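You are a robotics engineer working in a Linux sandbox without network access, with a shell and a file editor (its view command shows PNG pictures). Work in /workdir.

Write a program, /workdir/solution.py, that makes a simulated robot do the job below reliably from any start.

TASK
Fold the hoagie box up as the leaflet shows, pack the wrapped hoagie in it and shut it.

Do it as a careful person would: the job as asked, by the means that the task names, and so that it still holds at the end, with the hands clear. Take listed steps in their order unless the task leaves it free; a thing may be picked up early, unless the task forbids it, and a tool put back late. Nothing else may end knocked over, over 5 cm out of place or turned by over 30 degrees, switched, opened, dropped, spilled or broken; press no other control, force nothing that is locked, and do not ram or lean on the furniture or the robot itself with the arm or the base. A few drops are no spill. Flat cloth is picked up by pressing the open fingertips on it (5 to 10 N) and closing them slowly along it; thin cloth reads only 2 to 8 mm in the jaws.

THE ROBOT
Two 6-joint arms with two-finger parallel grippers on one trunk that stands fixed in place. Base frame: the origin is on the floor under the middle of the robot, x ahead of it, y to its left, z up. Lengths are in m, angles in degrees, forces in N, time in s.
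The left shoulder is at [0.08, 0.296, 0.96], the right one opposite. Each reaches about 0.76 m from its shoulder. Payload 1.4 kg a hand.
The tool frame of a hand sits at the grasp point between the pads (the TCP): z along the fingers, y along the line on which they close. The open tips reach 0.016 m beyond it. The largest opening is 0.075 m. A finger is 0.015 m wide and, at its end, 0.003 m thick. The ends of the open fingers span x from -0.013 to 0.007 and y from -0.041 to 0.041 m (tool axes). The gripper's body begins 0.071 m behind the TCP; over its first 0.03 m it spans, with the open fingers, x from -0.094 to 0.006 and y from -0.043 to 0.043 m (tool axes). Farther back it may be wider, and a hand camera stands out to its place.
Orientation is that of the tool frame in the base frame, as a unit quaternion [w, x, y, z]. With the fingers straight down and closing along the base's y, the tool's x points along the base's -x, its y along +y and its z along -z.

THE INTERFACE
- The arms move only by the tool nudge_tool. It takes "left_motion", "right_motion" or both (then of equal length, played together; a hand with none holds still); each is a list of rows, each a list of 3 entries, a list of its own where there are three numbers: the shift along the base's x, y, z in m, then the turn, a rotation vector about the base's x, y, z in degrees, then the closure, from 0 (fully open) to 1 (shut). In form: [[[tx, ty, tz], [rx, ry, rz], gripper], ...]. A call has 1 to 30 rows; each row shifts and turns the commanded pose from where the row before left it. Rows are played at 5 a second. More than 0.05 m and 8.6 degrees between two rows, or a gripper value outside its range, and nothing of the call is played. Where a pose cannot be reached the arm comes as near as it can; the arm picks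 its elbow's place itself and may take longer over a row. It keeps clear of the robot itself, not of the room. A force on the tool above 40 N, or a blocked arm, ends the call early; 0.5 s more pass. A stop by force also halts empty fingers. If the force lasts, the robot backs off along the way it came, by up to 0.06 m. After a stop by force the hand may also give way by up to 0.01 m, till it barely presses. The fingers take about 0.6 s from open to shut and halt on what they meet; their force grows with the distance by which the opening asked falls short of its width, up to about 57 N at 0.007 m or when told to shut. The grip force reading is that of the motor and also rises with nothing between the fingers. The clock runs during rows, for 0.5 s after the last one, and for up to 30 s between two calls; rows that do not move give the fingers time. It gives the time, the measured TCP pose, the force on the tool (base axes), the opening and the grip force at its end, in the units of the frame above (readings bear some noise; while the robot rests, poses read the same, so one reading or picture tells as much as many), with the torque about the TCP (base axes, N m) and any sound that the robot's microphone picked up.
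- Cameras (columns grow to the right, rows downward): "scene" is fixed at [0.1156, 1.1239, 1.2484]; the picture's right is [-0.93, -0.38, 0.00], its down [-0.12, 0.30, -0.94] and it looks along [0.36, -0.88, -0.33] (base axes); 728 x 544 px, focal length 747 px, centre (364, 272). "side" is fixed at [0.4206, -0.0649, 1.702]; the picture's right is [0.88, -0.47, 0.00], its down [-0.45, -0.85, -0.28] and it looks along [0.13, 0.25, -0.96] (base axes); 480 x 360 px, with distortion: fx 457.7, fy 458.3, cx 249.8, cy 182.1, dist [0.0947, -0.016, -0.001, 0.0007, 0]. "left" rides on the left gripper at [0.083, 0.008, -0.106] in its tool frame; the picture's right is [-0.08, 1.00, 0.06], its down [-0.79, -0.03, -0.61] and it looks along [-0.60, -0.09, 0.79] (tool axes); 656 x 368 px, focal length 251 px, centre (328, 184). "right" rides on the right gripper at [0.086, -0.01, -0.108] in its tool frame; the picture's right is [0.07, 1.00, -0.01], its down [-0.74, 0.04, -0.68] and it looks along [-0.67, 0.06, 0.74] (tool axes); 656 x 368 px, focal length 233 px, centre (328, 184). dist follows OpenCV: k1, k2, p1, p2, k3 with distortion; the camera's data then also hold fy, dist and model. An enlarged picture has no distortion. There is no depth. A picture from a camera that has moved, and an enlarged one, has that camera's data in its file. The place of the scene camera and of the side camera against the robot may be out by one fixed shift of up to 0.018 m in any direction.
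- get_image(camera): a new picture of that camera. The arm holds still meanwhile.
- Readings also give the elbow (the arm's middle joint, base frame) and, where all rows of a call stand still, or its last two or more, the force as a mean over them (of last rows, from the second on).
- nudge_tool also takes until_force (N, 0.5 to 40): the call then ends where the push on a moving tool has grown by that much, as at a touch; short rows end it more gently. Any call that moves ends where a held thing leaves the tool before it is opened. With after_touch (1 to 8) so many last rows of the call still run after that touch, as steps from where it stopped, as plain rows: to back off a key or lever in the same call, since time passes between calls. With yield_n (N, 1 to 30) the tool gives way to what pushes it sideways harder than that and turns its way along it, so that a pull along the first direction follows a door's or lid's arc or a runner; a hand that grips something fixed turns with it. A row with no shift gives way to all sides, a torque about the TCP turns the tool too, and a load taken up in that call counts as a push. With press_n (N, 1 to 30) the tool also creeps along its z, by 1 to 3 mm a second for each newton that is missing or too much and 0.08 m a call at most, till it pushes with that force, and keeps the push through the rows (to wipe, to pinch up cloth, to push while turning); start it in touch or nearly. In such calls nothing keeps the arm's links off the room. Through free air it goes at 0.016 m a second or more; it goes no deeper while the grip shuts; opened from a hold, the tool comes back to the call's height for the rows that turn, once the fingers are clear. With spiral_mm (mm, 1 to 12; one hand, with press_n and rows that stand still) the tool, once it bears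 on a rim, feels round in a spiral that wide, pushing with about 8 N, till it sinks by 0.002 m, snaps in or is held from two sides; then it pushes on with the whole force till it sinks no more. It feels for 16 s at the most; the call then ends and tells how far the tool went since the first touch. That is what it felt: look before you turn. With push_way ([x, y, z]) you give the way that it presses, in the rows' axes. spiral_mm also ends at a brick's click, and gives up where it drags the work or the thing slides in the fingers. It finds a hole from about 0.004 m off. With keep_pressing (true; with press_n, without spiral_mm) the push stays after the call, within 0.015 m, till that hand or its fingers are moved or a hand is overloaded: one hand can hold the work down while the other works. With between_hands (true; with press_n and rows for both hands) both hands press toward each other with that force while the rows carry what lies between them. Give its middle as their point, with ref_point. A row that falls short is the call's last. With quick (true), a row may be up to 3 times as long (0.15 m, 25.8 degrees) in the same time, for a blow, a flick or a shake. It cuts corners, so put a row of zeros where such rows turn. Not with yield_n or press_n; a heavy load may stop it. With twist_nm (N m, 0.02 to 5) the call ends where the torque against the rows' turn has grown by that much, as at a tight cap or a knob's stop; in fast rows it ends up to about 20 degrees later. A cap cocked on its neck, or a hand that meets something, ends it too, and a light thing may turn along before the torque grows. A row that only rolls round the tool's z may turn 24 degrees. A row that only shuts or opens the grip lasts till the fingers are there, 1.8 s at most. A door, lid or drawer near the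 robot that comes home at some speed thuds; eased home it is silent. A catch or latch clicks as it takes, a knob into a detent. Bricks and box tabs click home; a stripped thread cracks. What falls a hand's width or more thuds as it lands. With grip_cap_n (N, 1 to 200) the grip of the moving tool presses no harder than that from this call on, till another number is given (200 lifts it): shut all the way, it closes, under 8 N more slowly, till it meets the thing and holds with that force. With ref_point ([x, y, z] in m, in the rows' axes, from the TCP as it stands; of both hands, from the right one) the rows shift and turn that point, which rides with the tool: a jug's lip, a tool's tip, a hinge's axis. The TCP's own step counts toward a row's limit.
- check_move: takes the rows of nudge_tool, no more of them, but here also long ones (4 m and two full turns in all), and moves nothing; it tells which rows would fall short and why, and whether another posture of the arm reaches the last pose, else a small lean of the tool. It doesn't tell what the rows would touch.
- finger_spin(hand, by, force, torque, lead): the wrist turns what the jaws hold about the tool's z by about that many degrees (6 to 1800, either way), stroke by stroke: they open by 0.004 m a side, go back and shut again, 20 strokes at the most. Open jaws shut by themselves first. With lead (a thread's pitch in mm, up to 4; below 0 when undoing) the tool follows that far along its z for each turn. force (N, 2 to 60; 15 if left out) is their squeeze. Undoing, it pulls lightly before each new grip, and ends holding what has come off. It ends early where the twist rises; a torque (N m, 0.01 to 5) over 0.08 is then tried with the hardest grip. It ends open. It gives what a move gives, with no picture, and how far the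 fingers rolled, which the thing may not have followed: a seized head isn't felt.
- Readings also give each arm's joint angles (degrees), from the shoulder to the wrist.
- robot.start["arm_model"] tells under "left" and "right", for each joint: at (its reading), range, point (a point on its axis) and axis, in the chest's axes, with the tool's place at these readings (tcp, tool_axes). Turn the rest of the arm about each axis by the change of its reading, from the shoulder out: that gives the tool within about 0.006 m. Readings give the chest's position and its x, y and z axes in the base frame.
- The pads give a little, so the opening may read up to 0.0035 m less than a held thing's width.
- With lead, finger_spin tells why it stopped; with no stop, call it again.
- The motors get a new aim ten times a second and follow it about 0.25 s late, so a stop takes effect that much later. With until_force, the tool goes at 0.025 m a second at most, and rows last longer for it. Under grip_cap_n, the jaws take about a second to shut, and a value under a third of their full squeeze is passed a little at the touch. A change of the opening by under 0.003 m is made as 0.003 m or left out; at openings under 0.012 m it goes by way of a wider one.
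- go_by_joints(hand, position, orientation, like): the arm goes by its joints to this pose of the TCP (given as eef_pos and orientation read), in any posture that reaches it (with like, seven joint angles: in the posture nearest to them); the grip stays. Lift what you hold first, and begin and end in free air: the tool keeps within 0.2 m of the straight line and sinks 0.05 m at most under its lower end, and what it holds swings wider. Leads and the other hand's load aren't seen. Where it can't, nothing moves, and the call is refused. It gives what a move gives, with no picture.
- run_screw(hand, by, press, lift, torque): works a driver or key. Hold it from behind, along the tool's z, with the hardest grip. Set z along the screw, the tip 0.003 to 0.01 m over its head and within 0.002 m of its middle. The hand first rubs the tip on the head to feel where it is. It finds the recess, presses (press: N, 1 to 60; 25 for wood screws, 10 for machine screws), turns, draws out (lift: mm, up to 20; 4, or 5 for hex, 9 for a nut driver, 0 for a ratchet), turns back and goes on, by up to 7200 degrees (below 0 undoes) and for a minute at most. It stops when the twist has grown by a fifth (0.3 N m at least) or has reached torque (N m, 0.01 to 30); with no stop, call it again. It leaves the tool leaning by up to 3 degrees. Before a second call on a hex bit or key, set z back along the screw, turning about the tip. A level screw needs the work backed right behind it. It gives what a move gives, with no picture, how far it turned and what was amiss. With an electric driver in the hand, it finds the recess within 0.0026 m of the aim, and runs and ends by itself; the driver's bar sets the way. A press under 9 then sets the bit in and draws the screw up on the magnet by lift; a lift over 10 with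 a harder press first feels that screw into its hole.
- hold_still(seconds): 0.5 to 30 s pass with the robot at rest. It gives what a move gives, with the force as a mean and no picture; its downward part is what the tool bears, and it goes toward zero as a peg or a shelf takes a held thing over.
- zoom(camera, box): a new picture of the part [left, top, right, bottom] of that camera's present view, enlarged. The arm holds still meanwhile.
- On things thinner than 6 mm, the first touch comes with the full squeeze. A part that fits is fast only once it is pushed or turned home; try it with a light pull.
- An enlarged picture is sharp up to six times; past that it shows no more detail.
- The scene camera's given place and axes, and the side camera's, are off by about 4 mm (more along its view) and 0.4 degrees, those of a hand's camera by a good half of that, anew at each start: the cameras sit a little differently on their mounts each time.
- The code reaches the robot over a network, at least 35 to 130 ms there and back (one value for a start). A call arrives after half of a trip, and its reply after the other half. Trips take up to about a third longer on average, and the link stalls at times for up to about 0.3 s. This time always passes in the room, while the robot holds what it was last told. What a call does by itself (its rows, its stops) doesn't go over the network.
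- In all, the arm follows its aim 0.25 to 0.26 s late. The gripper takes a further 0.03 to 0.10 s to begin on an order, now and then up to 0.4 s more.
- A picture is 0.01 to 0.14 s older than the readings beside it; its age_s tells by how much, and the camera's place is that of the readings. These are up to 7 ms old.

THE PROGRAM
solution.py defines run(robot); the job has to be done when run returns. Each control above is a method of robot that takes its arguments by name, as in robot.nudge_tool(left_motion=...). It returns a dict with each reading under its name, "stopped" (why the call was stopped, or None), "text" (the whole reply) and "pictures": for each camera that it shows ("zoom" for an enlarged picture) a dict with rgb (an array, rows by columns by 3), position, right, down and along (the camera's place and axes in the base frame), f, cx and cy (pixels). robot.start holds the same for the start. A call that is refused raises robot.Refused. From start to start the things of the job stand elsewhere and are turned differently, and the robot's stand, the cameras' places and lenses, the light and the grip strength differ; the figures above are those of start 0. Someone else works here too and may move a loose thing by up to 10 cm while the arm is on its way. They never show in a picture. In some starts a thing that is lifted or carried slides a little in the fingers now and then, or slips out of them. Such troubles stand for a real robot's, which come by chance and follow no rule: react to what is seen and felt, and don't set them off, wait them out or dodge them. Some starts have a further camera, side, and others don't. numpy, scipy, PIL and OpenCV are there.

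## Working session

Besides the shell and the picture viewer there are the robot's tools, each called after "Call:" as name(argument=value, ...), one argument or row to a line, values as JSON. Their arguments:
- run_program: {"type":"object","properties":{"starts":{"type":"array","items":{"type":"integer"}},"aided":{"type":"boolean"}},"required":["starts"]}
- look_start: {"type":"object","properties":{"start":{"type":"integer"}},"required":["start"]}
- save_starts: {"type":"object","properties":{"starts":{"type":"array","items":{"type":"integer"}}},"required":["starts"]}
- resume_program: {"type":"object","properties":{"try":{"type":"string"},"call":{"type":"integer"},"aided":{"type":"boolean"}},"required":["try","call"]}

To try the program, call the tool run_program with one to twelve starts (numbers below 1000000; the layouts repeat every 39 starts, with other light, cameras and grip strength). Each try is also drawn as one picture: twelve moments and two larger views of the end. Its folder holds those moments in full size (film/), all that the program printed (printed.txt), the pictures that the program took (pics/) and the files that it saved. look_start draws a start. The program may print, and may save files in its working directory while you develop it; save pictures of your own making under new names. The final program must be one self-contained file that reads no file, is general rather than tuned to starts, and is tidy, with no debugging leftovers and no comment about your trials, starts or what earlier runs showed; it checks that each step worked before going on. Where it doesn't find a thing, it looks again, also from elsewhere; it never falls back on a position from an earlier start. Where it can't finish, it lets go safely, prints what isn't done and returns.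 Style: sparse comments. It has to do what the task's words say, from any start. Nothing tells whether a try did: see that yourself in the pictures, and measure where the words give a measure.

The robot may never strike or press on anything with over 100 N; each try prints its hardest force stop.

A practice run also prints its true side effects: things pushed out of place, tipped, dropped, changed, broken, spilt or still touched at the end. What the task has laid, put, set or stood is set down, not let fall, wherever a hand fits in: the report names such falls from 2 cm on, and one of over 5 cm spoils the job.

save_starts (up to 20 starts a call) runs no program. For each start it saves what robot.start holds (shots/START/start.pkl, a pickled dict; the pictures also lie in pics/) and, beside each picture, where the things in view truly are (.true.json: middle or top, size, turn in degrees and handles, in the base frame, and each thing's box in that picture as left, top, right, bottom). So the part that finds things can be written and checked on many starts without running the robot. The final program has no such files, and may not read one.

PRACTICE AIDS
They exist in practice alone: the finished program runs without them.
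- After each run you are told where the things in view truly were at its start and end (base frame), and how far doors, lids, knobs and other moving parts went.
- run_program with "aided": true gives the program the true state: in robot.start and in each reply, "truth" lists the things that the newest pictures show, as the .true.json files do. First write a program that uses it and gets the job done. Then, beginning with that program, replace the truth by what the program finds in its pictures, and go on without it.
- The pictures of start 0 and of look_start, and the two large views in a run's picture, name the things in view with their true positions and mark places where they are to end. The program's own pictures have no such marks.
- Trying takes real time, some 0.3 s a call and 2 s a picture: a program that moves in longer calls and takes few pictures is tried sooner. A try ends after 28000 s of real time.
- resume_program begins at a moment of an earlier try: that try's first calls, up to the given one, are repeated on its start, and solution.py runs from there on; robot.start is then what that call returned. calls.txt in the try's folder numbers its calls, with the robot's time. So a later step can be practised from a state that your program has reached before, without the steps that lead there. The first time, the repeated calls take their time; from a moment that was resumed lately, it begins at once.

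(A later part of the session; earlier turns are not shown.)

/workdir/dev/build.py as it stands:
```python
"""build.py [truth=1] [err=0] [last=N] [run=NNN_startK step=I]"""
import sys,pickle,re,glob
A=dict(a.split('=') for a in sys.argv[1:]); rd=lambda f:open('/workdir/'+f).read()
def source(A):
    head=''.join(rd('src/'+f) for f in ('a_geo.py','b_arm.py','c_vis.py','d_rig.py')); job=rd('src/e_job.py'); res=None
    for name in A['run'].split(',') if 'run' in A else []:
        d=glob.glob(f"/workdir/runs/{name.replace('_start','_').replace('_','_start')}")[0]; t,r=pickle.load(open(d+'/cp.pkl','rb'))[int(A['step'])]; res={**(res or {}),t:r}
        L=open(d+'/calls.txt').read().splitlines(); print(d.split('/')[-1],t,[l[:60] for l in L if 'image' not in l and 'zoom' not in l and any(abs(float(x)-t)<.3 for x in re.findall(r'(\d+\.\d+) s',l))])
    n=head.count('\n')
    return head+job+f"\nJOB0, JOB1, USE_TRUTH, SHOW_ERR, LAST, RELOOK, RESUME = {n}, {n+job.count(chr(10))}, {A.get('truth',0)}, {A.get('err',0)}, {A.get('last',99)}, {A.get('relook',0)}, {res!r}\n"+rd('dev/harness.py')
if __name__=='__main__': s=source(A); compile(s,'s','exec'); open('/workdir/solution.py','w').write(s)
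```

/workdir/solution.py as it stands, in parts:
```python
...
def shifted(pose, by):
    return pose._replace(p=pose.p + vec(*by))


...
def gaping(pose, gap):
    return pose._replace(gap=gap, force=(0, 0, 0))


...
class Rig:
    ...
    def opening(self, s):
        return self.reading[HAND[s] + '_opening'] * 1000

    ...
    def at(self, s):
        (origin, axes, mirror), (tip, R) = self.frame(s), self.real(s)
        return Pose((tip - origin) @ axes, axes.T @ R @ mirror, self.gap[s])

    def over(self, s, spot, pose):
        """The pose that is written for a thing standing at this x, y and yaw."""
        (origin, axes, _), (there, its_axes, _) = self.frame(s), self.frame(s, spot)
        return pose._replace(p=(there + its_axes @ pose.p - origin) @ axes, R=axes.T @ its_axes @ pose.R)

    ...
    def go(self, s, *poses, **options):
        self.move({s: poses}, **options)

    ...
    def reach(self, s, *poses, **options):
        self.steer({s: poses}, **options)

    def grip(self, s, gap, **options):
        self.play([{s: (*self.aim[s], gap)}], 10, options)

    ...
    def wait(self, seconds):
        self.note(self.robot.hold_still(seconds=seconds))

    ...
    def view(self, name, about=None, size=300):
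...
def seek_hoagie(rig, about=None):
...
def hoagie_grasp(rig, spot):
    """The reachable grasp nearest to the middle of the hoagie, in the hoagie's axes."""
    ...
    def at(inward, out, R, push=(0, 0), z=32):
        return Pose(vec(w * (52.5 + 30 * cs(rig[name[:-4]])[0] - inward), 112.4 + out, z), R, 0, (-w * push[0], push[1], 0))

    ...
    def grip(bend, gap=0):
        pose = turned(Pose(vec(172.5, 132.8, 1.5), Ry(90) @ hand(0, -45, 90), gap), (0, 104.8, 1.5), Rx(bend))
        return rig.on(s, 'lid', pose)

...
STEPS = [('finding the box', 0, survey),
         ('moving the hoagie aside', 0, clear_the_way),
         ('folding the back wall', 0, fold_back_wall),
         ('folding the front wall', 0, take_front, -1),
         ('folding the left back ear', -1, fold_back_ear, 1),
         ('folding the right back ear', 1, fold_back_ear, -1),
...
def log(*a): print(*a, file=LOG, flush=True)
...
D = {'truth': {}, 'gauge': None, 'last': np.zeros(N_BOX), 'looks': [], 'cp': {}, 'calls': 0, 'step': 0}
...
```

```bash
cd /workdir && python dev/build.py truth=0 err=1 && cat >> solution.py <<'E'

def grip_test(rig):
    spot = seek_hoagie(rig)
    for _ in range(2):
        rig.go(-1, rig.over(-1, spot, shifted(hoagie_grasp(rig, spot), (-25, 0, 88)))); spot = seek_hoagie(rig, spot)
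        rig.go(-1, rig.over(-1, spot, shifted(hoagie_grasp(rig, spot), (0, 0, 55)))); spot = seek_hoagie(rig, spot)
    grasp = hoagie_grasp(rig, spot); at = lambda p: rig.over(-1, spot, p)
    rig.reach(-1, at(shifted(grasp, (0, 0, 55)))); rig.reach(-1, at(grasp), rounds=2, limit=10)
    rd = lambda: f"{rig.opening(-1):.1f}/{rig.reading['right_gripper_force']:.1f}"
    for final in (50, 49, 48, 47, 46, 45, 44, 43, 42, 41):
        o = []
        for g in (final + 11, final + 7, final + 3.5, final): rig.grip(-1, g); o.append(rd())
        rig.wait(1); o.append('w' + rd()); rig.wait(2); o.append(rd())
        if final in (49, 47, 45):
            rig.go(-1, at(gaping(shifted(grasp, (0, 0, 40)), final)), step=10); rig.view('right'); h = D['truth']['wrapped hoagie']
            o.append(f"lift {rd()} tilt {h['tilt']} z {h['foot_top_z'][0] * 1000 - rig.table:.0f} along {grasp.p[0]:.0f}")
            rig.reach(-1, at(gaping(grasp, final)), rounds=2, limit=10)
        log('X', final, *o); rig.grip(-1, 68)
STEPS[1:] = [('test', 0, grip_test)]
E
```

```text
(no output)
```

Call:
run_program(
  starts=[183,181,188],
  aided=true,
)

```text
start 183: the program ran to its end; ended at 161 s after 148 calls; force stops 0; side effects: box hoagie broken; picture: runs/101_start183/film.png
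truly, at the start (base frame, m): hoagie box middle [0.378, 0.136, 0.747], turned -104.0 degrees; wrapped hoagie middle [0.544, -0.124, 0.768], turned -41.0 degrees; hoagie box inside top [0.382, 0.135, 0.749], turned -104.0 degrees; hoagie box front wall middle [0.298, 0.156, 0.747], turned to -0.0 degrees (shut 90.0, open 0.0); hoagie box left front ear middle [0.331, 0.287, 0.747], turned to -0.0 degrees (shut 90.0, open 0.0); hoagie box left outer wall middle [0.413, 0.279, 0.747], turned to -0.0 degrees (shut 90.0, open 0.0); hoagie box left wall top middle [0.421, 0.311, 0.747], turned to 0.0 degrees (shut 90.0, open 0.0); hoagie box back wall middle [0.459, 0.116, 0.747], turned to -0.0 degrees (shut 90.0, open 0.0); hoagie box left back ear middle [0.49, 0.248, 0.747], turned to 0.0 degrees (shut 90.0, open 0.0); hoagie box left inner wall middle [0.429, 0.344, 0.747], turned to 0.0 degrees (shut 90.0, open 0.0); hoagie box right front ear middle [0.267, 0.024, 0.747], turned to -0.0 degrees (shut 90.0, open 0.0); hoagie box right outer wall middle [0.343, -0.006, 0.747], turned to 0.0 degrees (shut 90.0, open 0.0); hoagie box lid middle [0.538, 0.097, 0.747], turned to -0.0 degrees (shut 90.0, open 0.0); hoagie box left lid wing middle [0.568, 0.22, 0.747], turned to 0.0 degrees (shut 90.0, open 0.0); hoagie box right back ear middle [0.425, -0.015, 0.747], turned to 0.0 degrees (shut 90.0, open 0.0); hoagie box right wall top middle [0.335, -0.039, 0.747], turned to 0.0 degrees (shut 90.0, open 0.0)
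truly, at the end (base frame, m): hoagie box middle [0.378, 0.136, 0.747], turned -104.0 degrees; wrapped hoagie middle [0.54, -0.117, 0.768], turned -41.0 degrees; hoagie box inside top [0.382, 0.135, 0.749], turned -104.0 degrees; hoagie box right lid wing middle [0.508, -0.026, 0.747], turned to 0.0 degrees (shut 90.0, open 0.0); hoagie box left front ear middle [0.331, 0.287, 0.747], turned to -0.0 degrees (shut 90.0, open 0.0); hoagie box right back ear middle [0.425, -0.015, 0.747], turned to 0.0 degrees (shut 90.0, open 0.0); hoagie box left outer wall middle [0.413, 0.279, 0.747], turned to -0.0 degrees (shut 90.0, open 0.0); hoagie box left wall top middle [0.421, 0.311, 0.747], turned to 0.0 degrees (shut 90.0, open 0.0); hoagie box left inner wall middle [0.429, 0.344, 0.747], turned to 0.0 degrees (shut 90.0, open 0.0); hoagie box tuck flap middle [0.614, 0.078, 0.747], turned to -0.0 degrees (shut 90.0, open 0.0); hoagie box front wall middle [0.298, 0.156, 0.747], turned to -0.0 degrees (shut 90.0, open 0.0); hoagie box lid middle [0.538, 0.097, 0.747], turned to -0.0 degrees (shut 90.0, open 0.0); hoagie box right inner wall middle [0.327, -0.071, 0.747], turned to 0.0 degrees (shut 90.0, open 0.0); hoagie box right wall top middle [0.335, -0.039, 0.747], turned to 0.0 degrees (shut 90.0, open 0.0); hoagie box right outer wall middle [0.343, -0.006, 0.747], turned to 0.0 degrees (shut 90.0, open 0.0); hoagie box left back ear middle [0.49, 0.248, 0.747], turned to 0.0 degrees (shut 90.0, open 0.0)
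truly, parts that move: hoagie box front wall turns from 90 (shut) to 0 (open) degrees: -0 at the start, -0 to -0 on the way, -0 at the end; hoagie box left front ear turns from 90 (shut) to 0 (open) degrees: -0 at the start, -0 to -0 on the way, -0 at the end; hoagie box left outer wall turns from 90 (shut) to 0 (open) degrees: -0 at the start, -0 to -0 on the way, -0 at the end; hoagie box left wall top turns from 90 (shut) to 0 (open) degrees: 0 at the start, 0 to 0 on the way, 0 at the end; hoagie box back wall turns from 90 (shut) to 0 (open) degrees: -0 at the start, -0 to -0 on the way, -0 at the end; hoagie box left back ear turns from 90 (shut) to 0 (open) degrees: 0 at the start, 0 to 0 on the way, 0 at the end; hoagie box left inner wall turns from 90 (shut) to 0 (open) degrees: 0 at the start, 0 to 0 on the way, 0 at the end; hoagie box right front ear turns from 90 (shut) to 0 (open) degrees: -0 at the start, -0 to -0 on the way, -0 at the end

start 181: the program ran to its end; ended at 154 s after 145 calls; force stops 0; side effects: none; picture: runs/101_start181/film.png
truly, at the start (base frame, m): hoagie box middle [0.437, 0.144, 0.737], turned -91.0 degrees; wrapped hoagie middle [0.618, -0.092, 0.758], turned -17.0 degrees; hoagie box inside top [0.441, 0.144, 0.739], turned -91.0 degrees; hoagie box front wall middle [0.354, 0.145, 0.737], turned to -0.0 degrees (shut 90.0, open 0.0); hoagie box left front ear middle [0.357, 0.281, 0.737], turned to -0.0 degrees (shut 90.0, open 0.0); hoagie box left outer wall middle [0.439, 0.291, 0.737], turned to -0.0 degrees (shut 90.0, open 0.0); hoagie box right front ear middle [0.354, 0.01, 0.737], turned to -0.0 degrees (shut 90.0, open 0.0); hoagie box left wall top middle [0.439, 0.325,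 0.737], turned to 0.0 degrees (shut 90.0, open 0.0); hoagie box left inner wall middle [0.44, 0.358, 0.737], turned to 0.0 degrees (shut 90.0, open 0.0); hoagie box back wall middle [0.52, 0.143, 0.737], turned to -0.0 degrees (shut 90.0, open 0.0); hoagie box right outer wall middle [0.436, -0.002, 0.737], turned to 0.0 degrees (shut 90.0, open 0.0); hoagie box left back ear middle [0.52, 0.279, 0.737], turned to 0.0 degrees (shut 90.0, open 0.0); hoagie box right wall top middle [0.435, -0.036, 0.737], turned to 0.0 degrees (shut 90.0, open 0.0); hoagie box right back ear middle [0.517, 0.008, 0.737], turned to 0.0 degrees (shut 90.0, open 0.0); hoagie box right inner wall middle [0.435, -0.069, 0.737], turned to 0.0 degrees (shut 90.0, open 0.0); hoagie box lid middle [0.602, 0.142, 0.737], turned to -0.0 degrees (shut 90.0, open 0.0)
truly, at the end (base frame, m): hoagie box middle [0.437, 0.144, 0.737], turned -91.0 degrees; wrapped hoagie middle [0.612, -0.089, 0.758], turned -18.0 degrees; hoagie box inside top [0.441, 0.144, 0.739], turned -91.0 degrees; hoagie box right lid wing middle [0.6, 0.016, 0.737], turned to 0.0 degrees (shut 90.0, open 0.0); hoagie box right back ear middle [0.517, 0.008, 0.737], turned to 0.0 degrees (shut 90.0, open 0.0); hoagie box left front ear middle [0.357, 0.281, 0.737], turned to -0.0 degrees (shut 90.0, open 0.0); hoagie box left outer wall middle [0.439, 0.291, 0.737], turned to -0.0 degrees (shut 90.0, open 0.0); hoagie box left wall top middle [0.439, 0.325, 0.737], turned to 0.0 degrees (shut 90.0, open 0.0); hoagie box left inner wall middle [0.44, 0.358, 0.737], turned to 0.0 degrees (shut 90.0, open 0.0); hoagie box right inner wall middle [0.435, -0.069, 0.737], turned to 0.0 degrees (shut 90.0, open 0.0); hoagie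 box right wall top middle [0.435, -0.036, 0.737], turned to 0.0 degrees (shut 90.0, open 0.0); hoagie box right outer wall middle [0.436, -0.002, 0.737], turned to 0.0 degrees (shut 90.0, open 0.0); hoagie box left back ear middle [0.52, 0.279, 0.737], turned to 0.0 degrees (shut 90.0, open 0.0); hoagie box front wall middle [0.354, 0.145, 0.737], turned to -0.0 degrees (shut 90.0, open 0.0); hoagie box lid middle [0.602, 0.142, 0.737], turned to -0.0 degrees (shut 90.0, open 0.0); hoagie box tuck flap middle [0.68, 0.142, 0.737], turned to -0.0 degrees (shut 90.0, open 0.0)
truly, parts that move: hoagie box front wall turns from 90 (shut) to 0 (open) degrees: -0 at the start, -0 to -0 on the way, -0 at the end; hoagie box left front ear turns from 90 (shut) to 0 (open) degrees: -0 at the start, -0 to -0 on the way, -0 at the end; hoagie box left outer wall turns from 90 (shut) to 0 (open) degrees: -0 at the start, -0 to -0 on the way, -0 at the end; hoagie box right front ear turns from 90 (shut) to 0 (open) degrees: -0 at the start, -0 to -0 on the way, -0 at the end; hoagie box left wall top turns from 90 (shut) to 0 (open) degrees: 0 at the start, 0 to 0 on the way, 0 at the end; hoagie box left inner wall turns from 90 (shut) to 0 (open) degrees: 0 at the start, 0 to 0 on the way, 0 at the end; hoagie box back wall turns from 90 (shut) to 0 (open) degrees: -0 at the start, -0 to -0 on the way, -0 at the end; hoagie box right outer wall turns from 90 (shut) to 0 (open) degrees: 0 at the start, 0 to 0 on the way, 0 at the end

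start 188: the program ran to its end; ended at 173 s after 153 calls; force stops 0; side effects: box hoagie broken; picture: runs/101_start188/film.png
truly, at the start (base frame, m): hoagie box middle [0.395, 0.12, 0.741], turned -100.0 degrees; wrapped hoagie middle [0.595, -0.178, 0.762], turned -37.0 degrees; hoagie box inside top [0.399, 0.119, 0.743], turned -100.0 degrees; hoagie box left front ear middle [0.338, 0.268, 0.741], turned to -0.0 degrees (shut 90.0, open 0.0); hoagie box front wall middle [0.314, 0.134, 0.741], turned to -0.0 degrees (shut 90.0, open 0.0); hoagie box left outer wall middle [0.421, 0.264, 0.741], turned to -0.0 degrees (shut 90.0, open 0.0); hoagie box left wall top middle [0.426, 0.298, 0.741], turned to 0.0 degrees (shut 90.0, open 0.0); hoagie box left inner wall middle [0.432, 0.33, 0.741], turned to 0.0 degrees (shut 90.0, open 0.0); hoagie box left back ear middle [0.499, 0.239, 0.741], turned to 0.0 degrees (shut 90.0, open 0.0); hoagie box back wall middle [0.477, 0.106, 0.741], turned to -0.0 degrees (shut 90.0, open 0.0); hoagie box right front ear middle [0.291, 0.001, 0.741], turned to -0.0 degrees (shut 90.0, open 0.0); hoagie box right outer wall middle [0.37, -0.024, 0.741], turned to 0.0 degrees (shut 90.0, open 0.0); hoagie box left lid wing middle [0.579, 0.216, 0.741], turned to 0.0 degrees (shut 90.0, open 0.0); hoagie box lid middle [0.557, 0.092, 0.741], turned to -0.0 degrees (shut 90.0, open 0.0); hoagie box right back ear middle [0.452, -0.027, 0.741], turned to 0.0 degrees (shut 90.0, open 0.0); hoagie box right wall top middle [0.364, -0.058, 0.741], turned to 0.0 degrees (shut 90.0, open 0.0)
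truly, at the end (base frame, m): hoagie box middle [0.395, 0.12, 0.741], turned -100.0 degrees; wrapped hoagie middle [0.591, -0.173, 0.762], turned -37.0 degrees; hoagie box inside top [0.399, 0.119, 0.743], turned -100.0 degrees; hoagie box right lid wing middle [0.535, -0.033, 0.741], turned to 0.0 degrees (shut 90.0, open 0.0); hoagie box left front ear middle [0.338, 0.268, 0.741], turned to -0.0 degrees (shut 90.0, open 0.0); hoagie box left outer wall middle [0.421, 0.264, 0.741], turned to -0.0 degrees (shut 90.0, open 0.0); hoagie box left wall top middle [0.426, 0.298, 0.741], turned to 0.0 degrees (shut 90.0, open 0.0); hoagie box left inner wall middle [0.432, 0.33, 0.741], turned to 0.0 degrees (shut 90.0, open 0.0); hoagie box right back ear middle [0.452, -0.027, 0.741], turned to 0.0 degrees (shut 90.0, open 0.0); hoagie box front wall middle [0.314, 0.134, 0.741], turned to -0.0 degrees (shut 90.0, open 0.0); hoagie box left back ear middle [0.499, 0.239, 0.741], turned to 0.0 degrees (shut 90.0, open 0.0); hoagie box tuck flap middle [0.634, 0.078, 0.741], turned to -0.0 degrees (shut 90.0, open 0.0); hoagie box right inner wall middle [0.358, -0.09, 0.741], turned to 0.0 degrees (shut 90.0, open 0.0); hoagie box right wall top middle [0.364, -0.058, 0.741], turned to 0.0 degrees (shut 90.0, open 0.0); hoagie box lid middle [0.557, 0.092, 0.741], turned to -0.0 degrees (shut 90.0, open 0.0); hoagie box right outer wall middle [0.37, -0.024, 0.741], turned to 0.0 degrees (shut 90.0, open 0.0)
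truly, parts that move: hoagie box left front ear turns from 90 (shut) to 0 (open) degrees: -0 at the start, -0 to -0 on the way, -0 at the end; hoagie box front wall turns from 90 (shut) to 0 (open) degrees: -0 at the start, -0 to -0 on the way, -0 at the end; hoagie box left outer wall turns from 90 (shut) to 0 (open) degrees: -0 at the start, -0 to -0 on the way, -0 at the end; hoagie box left wall top turns from 90 (shut) to 0 (open) degrees: 0 at the start, 0 to 0 on the way, 0 at the end; hoagie box left inner wall turns from 90 (shut) to 0 (open) degrees: 0 at the start, 0 to 0 on the way, 0 at the end; hoagie box left back ear turns from 90 (shut) to 0 (open) degrees: 0 at the start, 0 to 0 on the way, 0 at the end; hoagie box back wall turns from 90 (shut) to 0 (open) degrees: -0 at the start, -0 to -0 on the way, -0 at the end; hoagie box right front ear turns from 90 (shut) to 0 (open) degrees: -0 at the start, -0 to -0 on the way, -0 at the end
```

```bash
cd /workdir && for d in runs/101*; do echo $d; grep -E "^X|STOP|CRASH|FAIL" $d/log.txt | cut -c1-110; done
```

```text
runs/101_start181
X 50 60.5/0.1 56.7/0.1 53.7/0.3 48.9/2.3 w48.9/1.9 49.1/2.0
    STOP perform:899 stopped in row 1 (right hand): the held thing left the tool; the commanded 
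X 49 60.2/0.1 56.2/0.1 52.1/0.2 48.6/2.5 w48.6/2.5 48.6/2.8 lift 48.6/1.9 tilt 4 z 15 along 2
X 48 58.6/0.2 54.8/0.5 51.0/1.6 47.5/3.6 w47.5/3.4 47.5/3.3
    STOP perform:899 stopped in row 1 (right hand): the held thing left the tool; the commanded 
X 47 57.5/0.0 53.7/0.9 50.0/2.0 46.7/3.8 w46.7/4.6 46.7/3.7 lift 46.7/4.2 tilt 2 z 18 along 2
X 46 56.7/0.1 52.9/1.4 48.3/2.5 46.2/4.4 w46.2/5.0 46.2/4.6
    STOP perform:899 stopped in row 1 (right hand): the held thing left the tool; the commanded 
X 45 56.2/0.0 51.8/1.5 48.3/2.9 45.4/5.9 w45.4/5.5 45.4/5.6 lift 45.4/6.0 tilt 1 z 22 along 2
    STOP perform:899 stopped in row 1 (right hand): the held thing left the tool; the commanded 
    STOP perform:899 stopped in row 1 (right hand): the held thing left the tool; the commanded 
    STOP perform:899 stopped in row 1 (right hand): the held thing left the tool; the commanded 
X 44 55.4/0.4 50.0/2.0 47.5/3.9 44.0/7.9 w44.0/7.9 44.0/7.7
    STOP perform:899 stopped in row 1 (right hand): the held thing left the tool; the commanded 
X 43 54.0/0.6 49.4/2.6 46.2/5.1 43.7/8.7 w43.7/8.6 43.7/8.9
    STOP perform:899 stopped in row 1 (right hand): the held thing left the tool; the commanded 
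X 42 52.9/0.5 48.3/2.8 45.4/6.0 42.9/10.3 w42.9/9.6 42.9/9.3
X 41 52.1/0.8 46.7/3.5 44.8/6.4 41.6/10.0 w41.3/10.2 41.3/10.0
runs/101_start183
X 50 61.0/0.1 57.0/0.1 53.0/0.8 49.6/2.3 w49.6/2.5 49.6/1.7
X 49 60.4/0.1 56.4/0.1 52.6/0.5 48.1/3.4 w48.1/2.9 48.1/2.9 lift 48.1/2.7 tilt 1 z 24 along 2
    STOP perform:899 stopped in row 1 (right hand): the held thing left the tool; the commanded 
X 48 59.1/0.5 55.3/0.1 51.5/1.5 47.1/3.8 w47.1/3.7 47.1/4.1
    STOP perform:899 stopped in row 1 (right hand): the held thing left the tool; the commanded 
X 47 58.1/0.2 54.1/0.2 49.6/2.3 47.1/4.1 w47.1/3.5 47.1/4.2 lift 47.1/3.4 tilt 7 z 15 along 2
    STOP perform:899 stopped in row 1 (right hand): the held thing left the tool; the commanded 
X 46 57.2/0.2 53.6/0.8 49.8/2.2 45.8/5.4 w45.8/6.0 45.8/6.3
X 45 55.7/0.0 51.9/0.9 47.3/3.7 45.4/5.9 w45.4/6.0 45.4/6.3 lift 45.4/5.9 tilt 7 z 15 along 2
    STOP perform:899 stopped in row 1 (right hand): the held thing left the tool; the commanded 
    STOP perform:899 stopped in row 1 (right hand): the held thing left the tool; the commanded 
X 44 55.5/0.9 49.8/2.2 47.3/3.5 44.6/4.8 w44.6/5.2 44.6/4.7
    STOP perform:899 stopped in row 1 (right hand): the held thing left the tool; the commanded 
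X 43 53.8/0.4 50.0/0.8 45.4/3.7 43.5/6.1 w43.5/6.1 43.5/6.9
    STOP perform:899 stopped in row 1 (right hand): the held thing left the tool; the commanded 
    STOP perform:899 stopped in row 1 (right hand): the held thing left the tool; the commanded 
X 42 52.6/0.5 48.8/1.1 44.6/4.7 42.2/9.2 w42.2/9.0 42.2/9.2
    STOP perform:899 stopped in row 1 (right hand): the held thing left the tool; the commanded 
    STOP perform:899 stopped in row 1 (right hand): the held thing left the tool; the commanded 
X 41 52.2/0.0 46.5/2.5 44.5/4.2 41.0/2.6 w41.0/2.3 41.0/2.1
runs/101_start188
X 50 61.0/0.0 57.0/0.1 51.7/0.6 50.2/2.6 w50.2/2.3 50.2/1.8
    STOP perform:899 stopped in row 1 (right hand): the held thing left the tool; the commanded 
    STOP perform:899 stopped in row 1 (right hand): the held thing left the tool; the commanded 
X 49 60.1/0.1 56.2/0.0 52.3/1.0 48.8/3.3 w48.8/3.0 48.8/2.5 lift 48.8/2.1 tilt 4 z 18 along 2
    STOP perform:899 stopped in row 1 (right hand): the held thing left the tool; the commanded 
    STOP perform:899 stopped in row 1 (right hand): the held thing left the tool; the commanded 
X 48 58.8/0.1 54.8/0.0 51.2/1.7 47.9/3.3 w47.9/3.5 47.9/2.8
    STOP perform:899 stopped in row 1 (right hand): the held thing left the tool; the commanded 
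X 47 57.8/0.0 54.1/1.0 49.4/2.7 47.3/4.1 w47.3/4.2 47.3/3.9 lift 47.3/3.9 tilt 12 z 5 along 2
X 46 57.4/0.0 52.7/0.8 49.3/3.2 46.3/5.2 w46.3/5.2 46.3/5.5
    STOP perform:899 stopped in row 1 (right hand): the held thing left the tool; the commanded 
    STOP perform:899 stopped in row 1 (right hand): the held thing left the tool; the commanded 
    STOP perform:899 stopped in row 1 (right hand): the held thing left the tool; the commanded 
    STOP perform:899 stopped in row 5 (right hand): the held thing left the tool; the commanded 
    STOP perform:899 stopped in row 1 (right hand): the held thing left the tool; the commanded 
X 45 56.3/0.0 50.6/2.1 48.2/3.2 45.2/3.0 w45.2/2.8 45.2/2.6 lift 45.2/2.9 tilt 5 z 21 along 2
    STOP perform:899 stopped in row 1 (right hand): the held thing left the tool; the commanded 
X 44 55.2/0.0 51.4/0.5 47.5/1.5 44.2/3.5 w44.2/3.5 44.2/3.6
    STOP perform:899 stopped in row 1 (right hand): the held thing left the tool; the commanded 
X 43 54.1/0.2 50.2/0.6 45.8/2.0 43.4/4.3 w43.4/4.3 43.4/3.7
    STOP perform:899 stopped in row 1 (right hand): the held thing left the tool; the commanded 
X 42 53.6/0.7 48.8/1.8 45.4/3.2 42.4/5.3 w42.4/5.9 42.4/5.7
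    STOP perform:899 stopped in row 1 (right hand): the held thing left the tool; the commanded 
    STOP perform:899 stopped in row 1 (right hand): the held thing left the tool; the commanded 
X 41 52.3/0.1 46.4/2.2 44.2/4.2 41.5/7.0 w41.5/6.9 41.5/6.8
```

```bash
cd /workdir && wc src/*.py && sed -n 1,345p src/e_job.py
```

```text
  136   681  4898 src/a_geo.py
   70   472  2926 src/b_arm.py
  245  1778 13575 src/c_vis.py
  282  1563 13027 src/d_rig.py
  915  5357 40453 src/e_job.py
 1648  9851 74879 total


# ---------------------------------------------------------------- finding the things

SURVEY = [Pose(p, hand(*lean)) for p, lean in (
    ((-50, 115, 110), (-20, -20, 0)), ((-40, 130, 80), (-40, -20, -90)), ((40, 150, 110), (0, -50, -90)),
    ((0, 160, 95), (-10, -58, 0)), ((0, 150, 110), (-30, -45, 60)), ((-30, 230, 90), (8, -20, 85)),
    ((-20, 130, 85), (-30, 0, 0)), ((-50, 120, 90), (0, -20, -90)), ((-65, 165, 140), (0, -12, -50)))]


def find_blank(rig):
    for attempt in range(4):
        found = [(view, *sweep(view, rig.mean[:N_BOX], 210, 54)) for view in map(rig.view, ('left', 'scene'))]
        start = np.r_[max(found, key=lambda f: f[2])[1], rig.mean[N_BOX:]]
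        for view, state, _ in found:
            start[ERRORS[view.name]][6:9] = start[:3] - state[:3]
        if np.linalg.norm(found[0][1] - found[1][1]) < 80:
            best = fit([f[0] for f in found], rig.mean, rig.cov, start)
            if all(fit([f[0]], best.mean, best.cov, best.mean).edges_found > .36 for f in found):
                rig.mean, rig.cov, rig.table = best.mean, best.cov, best.mean[2]
                return
        spot = 400, np.clip(start[1], 0, 150) - 20 * attempt, 0
        rig.move({s: [rig.over(s, spot, shifted(WATCH, (0, 0, 20 * attempt + 30)))] for s in HAND})
    raise Failed('the flat box was not found')


def find_edge(rig):
    edge = table_edge(rig.views, rig.mean[:N_BOX])
    if edge and (not rig.edge or abs(edge[0] - rig.edge[0]) < 8 and abs(edge[1] - rig.edge[1]) < 2):
        rig.edge = edge


def survey(rig):
    """Find the blank and the table's edge, and learn the arms' errors by viewing the blank in many postures."""
    find_blank(rig)
    spot = np.clip(rig['x'], 390, 430), np.clip(rig['y'], 0, 130), 0
    for pose in SURVEY:
        rig.move({s: [rig.over(s, spot, pose)] for s in HAND})
        rig.look({'x': (None, .3), 'y': (None, .3), 'yaw': (None, .1)})
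    for nearer in (30, 60, 90):
        find_edge(rig)
        if rig.edge:
            return
        rig.move({s: [rig.over(s, spot, shifted(WATCH, (-nearer, 0, 40)))] for s in HAND})
        rig.look()
    raise Failed('the edge of the table was not found')


def edge_x(rig, y):
    return rig.edge[0] - y * np.tan(np.radians(rig.edge[1]))


def bending_spot(rig):
    return max(440, edge_x(rig, 60) + 70), 60, 0


def work_spot(rig):
    return max(400, edge_x(rig, 10) + 70), 10, 0


# ---------------------------------------------------------------- the hoagie

def see_hoagie(rig, about):
    """The hoagie's x, y and yaw, counted so that it points away from the right arm."""
    views = [rig.view(name, vec(*about[:2], rig.table + 30), 250) for name in CAMERAS[rig.flat:]]
    spot = find_hoagie(views, rig.mean[:N_BOX], rig.table + 23)
    if spot is not None:
        least = np.degrees(np.arctan2(spot[1] + 300, spot[0] - 60)) - 75
        spot[2] = least + (spot[2] - least) % 180
    return spot


def seek_hoagie(rig, about=None):
    spot = None if about is None else see_hoagie(rig, about)
    for x, y in ((480, -190), (430, -300), (480, -100), (330, -250)):
        if spot is None:
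            rig.go(-1, rig.over(-1, (x, y, 10), Pose((0, 0, 170), hand(-20, 0, 0), 75)))
            spot = see_hoagie(rig, (x + 120, y + 60))
    if spot is None:
        raise Failed('the hoagie was not found')
    return spot


def hoagie_grasp(rig, spot):
    """The reachable grasp nearest to the middle of the hoagie, in the hoagie's axes."""
    ways = product((0, 10, 25, 45, 60, 75), (22, 28, 35, 40), (0, 6, -6, 12, -12, 17, -17), (0, 10, -10))
    for along, lean, roll, spin in sorted(ways, key=lambda w: np.abs(w) @ (1, 1, 5, 4)):
        pose = Pose(vec(2 - along, 0, max(7, 3 + .65 * abs(roll))), Rz(spin) @ Rx(roll) @ hand(-lean, 0, 0), 75)
        origin, axes, mirror = rig.frame(-1, spot)
        R = axes @ pose.R @ mirror
        if np.allclose(reachable(-1, origin + axes @ pose.p, R), R):
            return pose
    raise Failed('the hoagie is out of reach')


def take_hoagie(rig, spot, gap=75):
    """Come down on the hoagie, looking on the way, and grasp it gently. Gives the grasp, in the hoagie's axes."""
    for _ in range(7):
        rig.go(-1, rig.over(-1, spot, shifted(hoagie_grasp(rig, spot), (-25, 0, 88))), grip_cap_n=200)
        spot, before = seek_hoagie(rig, spot), spot
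        if np.linalg.norm(spot - before) > 15:
            continue
        grasp = gaping(hoagie_grasp(rig, spot), gap)
        rig.reach(-1, rig.over(-1, spot, shifted(grasp, (0, 0, 55))), step=20)
        before = seek_hoagie(rig, spot)
        if np.linalg.norm(spot - before) > 15:
            spot = before
            continue
        rig.reach(-1, rig.over(-1, spot, grasp), rounds=2, limit=10)
        for gentle in (56, 44):
            rig.grip(-1, gentle, grip_cap_n=7)
        rig.wait(1)
        rig.carrying = 35 < rig.opening(-1) < 64
        if rig.carrying:
            return gaping(grasp, gentle)
        leave_hoagie(rig, gap)
    raise Failed('the hoagie could not be grasped')


def leave_hoagie(rig, gap=72):
    here, rig.carrying = gaping(rig.at(-1), gap), False
    rig.go(-1, here, grip_cap_n=200)
    rig.go(-1, shifted(here, (0, 0, 55)), backed(shifted(here, (0, 0, 55)), 40))


def slide_hoagie(rig, spot, *goals):
    grasp = shifted(take_hoagie(rig, spot), (0, 0, 3))
    with suppress(Slipped):
        rig.reach(-1, *(rig.over(-1, goal, grasp) for goal in goals), step=15, rounds=2)
    leave_hoagie(rig)
    return seek_hoagie(rig, goals[-1])


def clear_the_way(rig):
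    """Slide the hoagie over the table to where it is out of the way and easy to reach."""
    spot, x = seek_hoagie(rig), work_spot(rig)[0]
    for _ in range(5):
        corners = np.array(list(product((-88, 88), (-25, 25), (0,)))) @ Rz(spot[2]).T + spot
        if corners[:, 0].min() > x + 112 and corners[:, 1].max() < -115 and spot[0] < x + 250:
            rig.go(-1, rig.over(-1, (430, -170, 0), Pose((0, 0, 140), hand(-10, 0, -30))))
            return
        spot = slide_hoagie(rig, spot, (x + 220, np.clip(spot[1], -230, -190), 10))
    raise Failed('the hoagie could not be moved out of the way')


# ---------------------------------------------------------------- getting hold of the flat blank

def drag(rig, goal):
    """Slide the blank with one fingertip of each hand."""
    tips = {}
    for s in HAND:
        origin, axes, _ = rig.frame(s)
        for p in (vec(0, 140, 3), vec(83, 135, 3), vec(170, 130, 3)):
            x, y, _ = origin + axes @ p
            tips[s] = Pose(p, Rz(-s * rig['yaw']) @ hand(0, -8, -70))
            if x > edge_x(rig, y) + 25:
                break
    start = rig.mean[SPOT]
    rig.move({s: [shifted(tip, (0, 0, 60))] for s, tip in tips.items()})
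    rig.look()
    if np.linalg.norm(rig.mean[SPOT] - start) > 15:
        return
    rig.steer({s: [shifted(tip, (0, 0, 9))] for s, tip in tips.items()}, 20, 2)
    rig.steer({s: [pushing(tip, 0, 0, -4)] for s, tip in tips.items()}, 6, 1)
    ways = {}
    for s, tip in tips.items():
        here = rig.at(s)
        path = [rig.over(s, spot, here).p for spot in np.linspace(rig.mean[SPOT], goal, 4)]
        ways[s] = [Pose(b, tip.R, 0, 2 * unit(b - a) - 4 * UP) for a, b in zip(path, path[1:])]
    rig.steer(ways)
    rig.move({s: [shifted(rig.at(s), (0, 0, up)) for up in (5, 60)] for s in HAND})
    rig.look(moved_to(goal))


def moved_to(spot, spread=10):
    return {'x': (spot[0], spread), 'y': (spot[1], spread), 'yaw': (spot[2], spread / 2.5)}


def slide_to_edge(rig):
    for attempt in range(7):
        goal = vec(edge_x(rig, 60) + 61, 60, rig.edge[1])
        if (abs(rig.mean[SPOT] - goal) < vec(4, 25, 2.5) * (1 + attempt / 8)).all():
            return
        drag(rig, goal)
        find_edge(rig)
    raise Failed('the blank could not be slid to the edge of the table')


def wing_grip(spin, bend):
    c, s = cs(bend)
    return Pose(vec(176, 104.8 + 26 * c, 1.5 + 26 * s), Rx(bend) @ Rz(spin) @ hand(0, -90, 0))


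def back_turned(pose, angle):
    return turned(pose, (52.5, 0, 1.5), Ry(-angle))


def take_blank(rig):
    """Press the overhanging front wall down, so that the lid rises, and pinch the lid's left wing."""
    rig.look()
    for _ in range(3):
        slide_to_edge(rig)
        spin = np.interp(rig['x'], (250, 450), (6, 24))
        lever = np.interp(rig['x'], (225, 275), (22, 38))
        press = Pose(vec(edge_x(rig, rig['y']) - rig['x'] - lever, 30, 3), hand(np.interp(rig['x'], (225, 340), (47, 10)), 0, -90))
        jaws = [Pose(vec(176, 130, z) + k * Rz(spin)[:, 1], wing_grip(spin, 32).R, 52) for k, z in ((80, 40), (60, 8), (0, -3))]
        rig.move({1: [turned(pose, (-61, 0, 0), Ry(-14)) for pose in jaws[:2]], -1: [shifted(press, (100, 0, 70)), shifted(press, (25, 0, 18))]})
        rig.reach(-1, shifted(press, (10, 0, 6)), rounds=2)
        rig.flat = False
        for slope in (.22, .32, .42):
            rig.reach(-1, pushing(shifted(press, (0, 0, -slope * lever)), 0, 0, -60 / lever), step=5)
            rig.look({'pitch': (-13, 6), 'roll': (0, 1)}, resting=press.p[0] + lever)
            if rig['pitch'] < -10:
                break
        if rig['pitch'] < -9:
            rig.reach(1, *(rig.on(1, 'lid', pose) for pose in jaws[1:]), step=15, rounds=2)
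            if not rig.pinch(1):
                rig.go(1, *(rig.on(1, 'lid', pose) for pose in jaws[::-1]))
        rig.go(-1, shifted(press, (20, 0, 15)), shifted(press, (100, 0, 70)))
        if rig.opening(1) < 5:
            return
        rig.look()
    raise Failed('the blank could not be picked up')


# ---------------------------------------------------------------- the back and front walls

BASE_HOLD = Pose(vec(-36, 15, 4), hand(-46, -20, -95))


def lid_push(angle, moment=0, r=92, v=98, spin=22, gap=None):
    """A fingertip behind the lid, while lid and back wall are in line at this angle."""
    c, s = cs(angle)
    gap = np.interp(angle, (130, 178), (6, 1)) if gap is None else gap
    R = Rz(spin * np.interp(angle, (20, 90, 120), (1, .2, 0))) @ hand(0, -np.interp(angle, (45, 90, 150), (60, 55, 48)), 0)
    return Pose(vec(52.5 + r * c + gap * s, v, 1.5 + r * s - gap * c), R, 0, vec(-s, 0, c) * moment / r)


def hard_push(angle, moment=0):
    c, s = cs(angle)
    gap = np.interp(angle, (110, 170), (7, 2))
    R = Rz(np.interp(angle, (70, 110), (-10, 5))) @ hand(0, -np.interp(angle, (90, 150), (55, 35)), 0)
    return Pose(vec(52.5 + 68 * c + gap * s, 75, 1.5 + 68 * s - gap * c), R, 0, vec(-s, 0, c) * moment / 68)


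def hold_base(rig):
    rig.reach(-1, shifted(BASE_HOLD, (0, 0, 70)), shifted(BASE_HOLD, (0, 0, 16)), step=20)
    rig.reach(-1, BASE_HOLD, pushing(BASE_HOLD, 0, 0, -16), step=8, rounds=1)


def start_back_wall(rig):
    """Carry the blank onto the table by its wing, hold the base down and bend the back crease a first time."""
    grip = wing_grip(np.interp(rig['x'], (250, 450), (6, 24)), 50)
    spot = bending_spot(rig)
    rig.go(1, back_turned(grip, 22))
    rig.reach(1, rig.over(1, spot, back_turned(grip, 22)), rig.over(1, spot, back_turned(grip, 14)), step=20)
    rig.go(-1, rig.over(-1, spot, shifted(BASE_HOLD, (0, 0, 70))))
    rig.look({**moved_to(spot), 'pitch': (-2, 3), 'roll': (1, 2), ('wing', 1): (50, 6)}, resting=-113)
    if not rig.pinches(1):
        raise Failed('the blank slipped out of the fingers')
    hold_base(rig)
    here = rig.at(1)
    rig.go(1, *(pushing(back_turned(here, a), *Ry(-14 - a) @ (0, 0, 2.4)) for a in (10, 22, 34, 45)), step=15)
    rig.wait(2)
    rig.go(1, back_turned(here, 25), back_turned(here, 6), step=15)
    rig.grip(1, 38)
    rig.go(1, backed(rig.at(1), 55))
    rig.look({'back': (21, 6), ('wing', 1): (30, 8)})


def fold_back_wall(rig):
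    """Card springs back by almost half, so the wall is folded nearly flat to make it stay upright."""
    if rig['back'] + .6 * rig['lid'] < 10:
        take_blank(rig)
        start_back_wall(rig)
    else:
        hold_base(rig)
    for _ in range(5):
        now = rig['back']
        if now + .6 * rig['lid'] < 10:
            raise Failed('the back wall fell flat again')
        if now > 88:
            break
        if now < 55:
            rig.go(1, lid_push(now + 20, v=200), lid_push(max(now - 10, 9), r=80, v=180))
            rig.reach(1, lid_push(max(now - 10, 8)), rounds=2, step=20)
            rig.go(1, *(lid_push(a, 300) for a in np.linspace(now, 133, 9)), step=20)
            rig.go(1, *(lid_push(a, 4.7 * max(a - 72, 0)) for a in np.linspace(120, 60, 5)), hard_push(55), step=20)
            rig.look({'back': (71, 10), ('wing', 1): (None, 8)})
            continue
        rig.go(1, hard_push(now - 14))
        rig.go(1, *(hard_push(a, 300 * (a - now) / (137 - now)) for a in np.linspace(now + 3, 135, 5)), step=12)
        for angle, moment in ((142, 600), (148, 900), (152, 1200), (154, 1500), (156, 1800), (158, 2100)):
            rig.go(1, hard_push(angle, moment), step=8)
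            if rig.at(1).p[2] < 30:
                break
        rig.wait(8)
        rig.go(1, hard_push(145, 400), *(hard_push(a, 5 * max(a - 92, 0)) for a in (130, 110, 90, 68)), step=10)
        rig.look({'back': (94, 8), 'lid': (-13, 8), ('back ear', 1): (-38, 15), ('back ear', -1): (-38, 15)})
    else:
        raise Failed('the back wall does not stay up')
    rig.go(1, Pose((90, 185, 75), hand(-8, -55, 0)), Pose((0, 230, 130), hand(-8, -40, 0)))
    here = rig.at(-1)
    rig.go(-1, shifted(here, (0, 0, 2)), shifted(here, (0, 0, 60)))


def front_grip(rig, s, pitch, changes=()):
    pose = rig.on(s, 'front', Pose(vec(-88.5, 45, 1.5), DOWN), changes)
    return pose._replace(R=hand(pitch - 90, -20, -90))


def holding(rig, s, push=22, front=88, roll=0, pitch=0):
    """The hand that pinches the front wall, with the wall at this angle and the other end of the box raised."""
    if not rig.pinches(s):
        raise Failed('the front wall slipped out of the fingers')
    pose = rig.on(s, 'front', rig.hold, {**LEVEL, 'front': front})
    pose = turned(turned(pose, (52.5, 0, 0), Ry(pitch)), (0, 180, 0), Rx(-roll))
    return pushing(pose, 0, 0, -push)


def rock_back(rig):
    """Tip the box back by its lid with the left hand, so that the flat front wall comes off the table."""
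    def finger(angle, r, v=0):
        c, s = cs(angle)
        return Pose(vec(52.5 + r * c - 5 * s, v, r * s + 5 * c), hand(-25, -30, -90))

    if (abs(rig.mean[SPOT] - bending_spot(rig)) > (25, 50, 12)).any():
        drag(rig, bending_spot(rig))
    tip = rig.on(1, 'tuck', Pose(vec(250, 0, 1.5), DOWN)).p
    slope = np.degrees(np.arctan2(tip[2], tip[0] - 52.5))
    rig.move({1: [finger(slope + 25, 220, 170), finger(slope + 12, 200)],
              -1: [gaping(backed(front_grip(rig, -1, 50, {'pitch': 18, 'z': 16}), 85), 66)]})
    for by in (0, 17, 33), (39,), (45,):
        rig.go(1, *(finger(slope - a, 200 - a / 3) for a in by), step=12)
        spot = rig.mean[SPOT]
        rig.look({**moved_to(spot + (4, 0, 0)), 'pitch': (1.5 * by[-1] - 33, 7), 'back': (82, 6)},
                 {**moved_to(spot + (20 * len(by), 0, 0), 25), 'back': (84, 6)}, resting=75)
        if rig['pitch'] > 11 or rig['x'] > spot[0] + 45:
            break
    return rig['pitch'] > 9


def stop_rocking(rig):
    here = rig.at(1)
    rig.go(1, shifted(here, (-50, 0, 75)), here._replace(p=(20, 170, 230)), WATCH)
```

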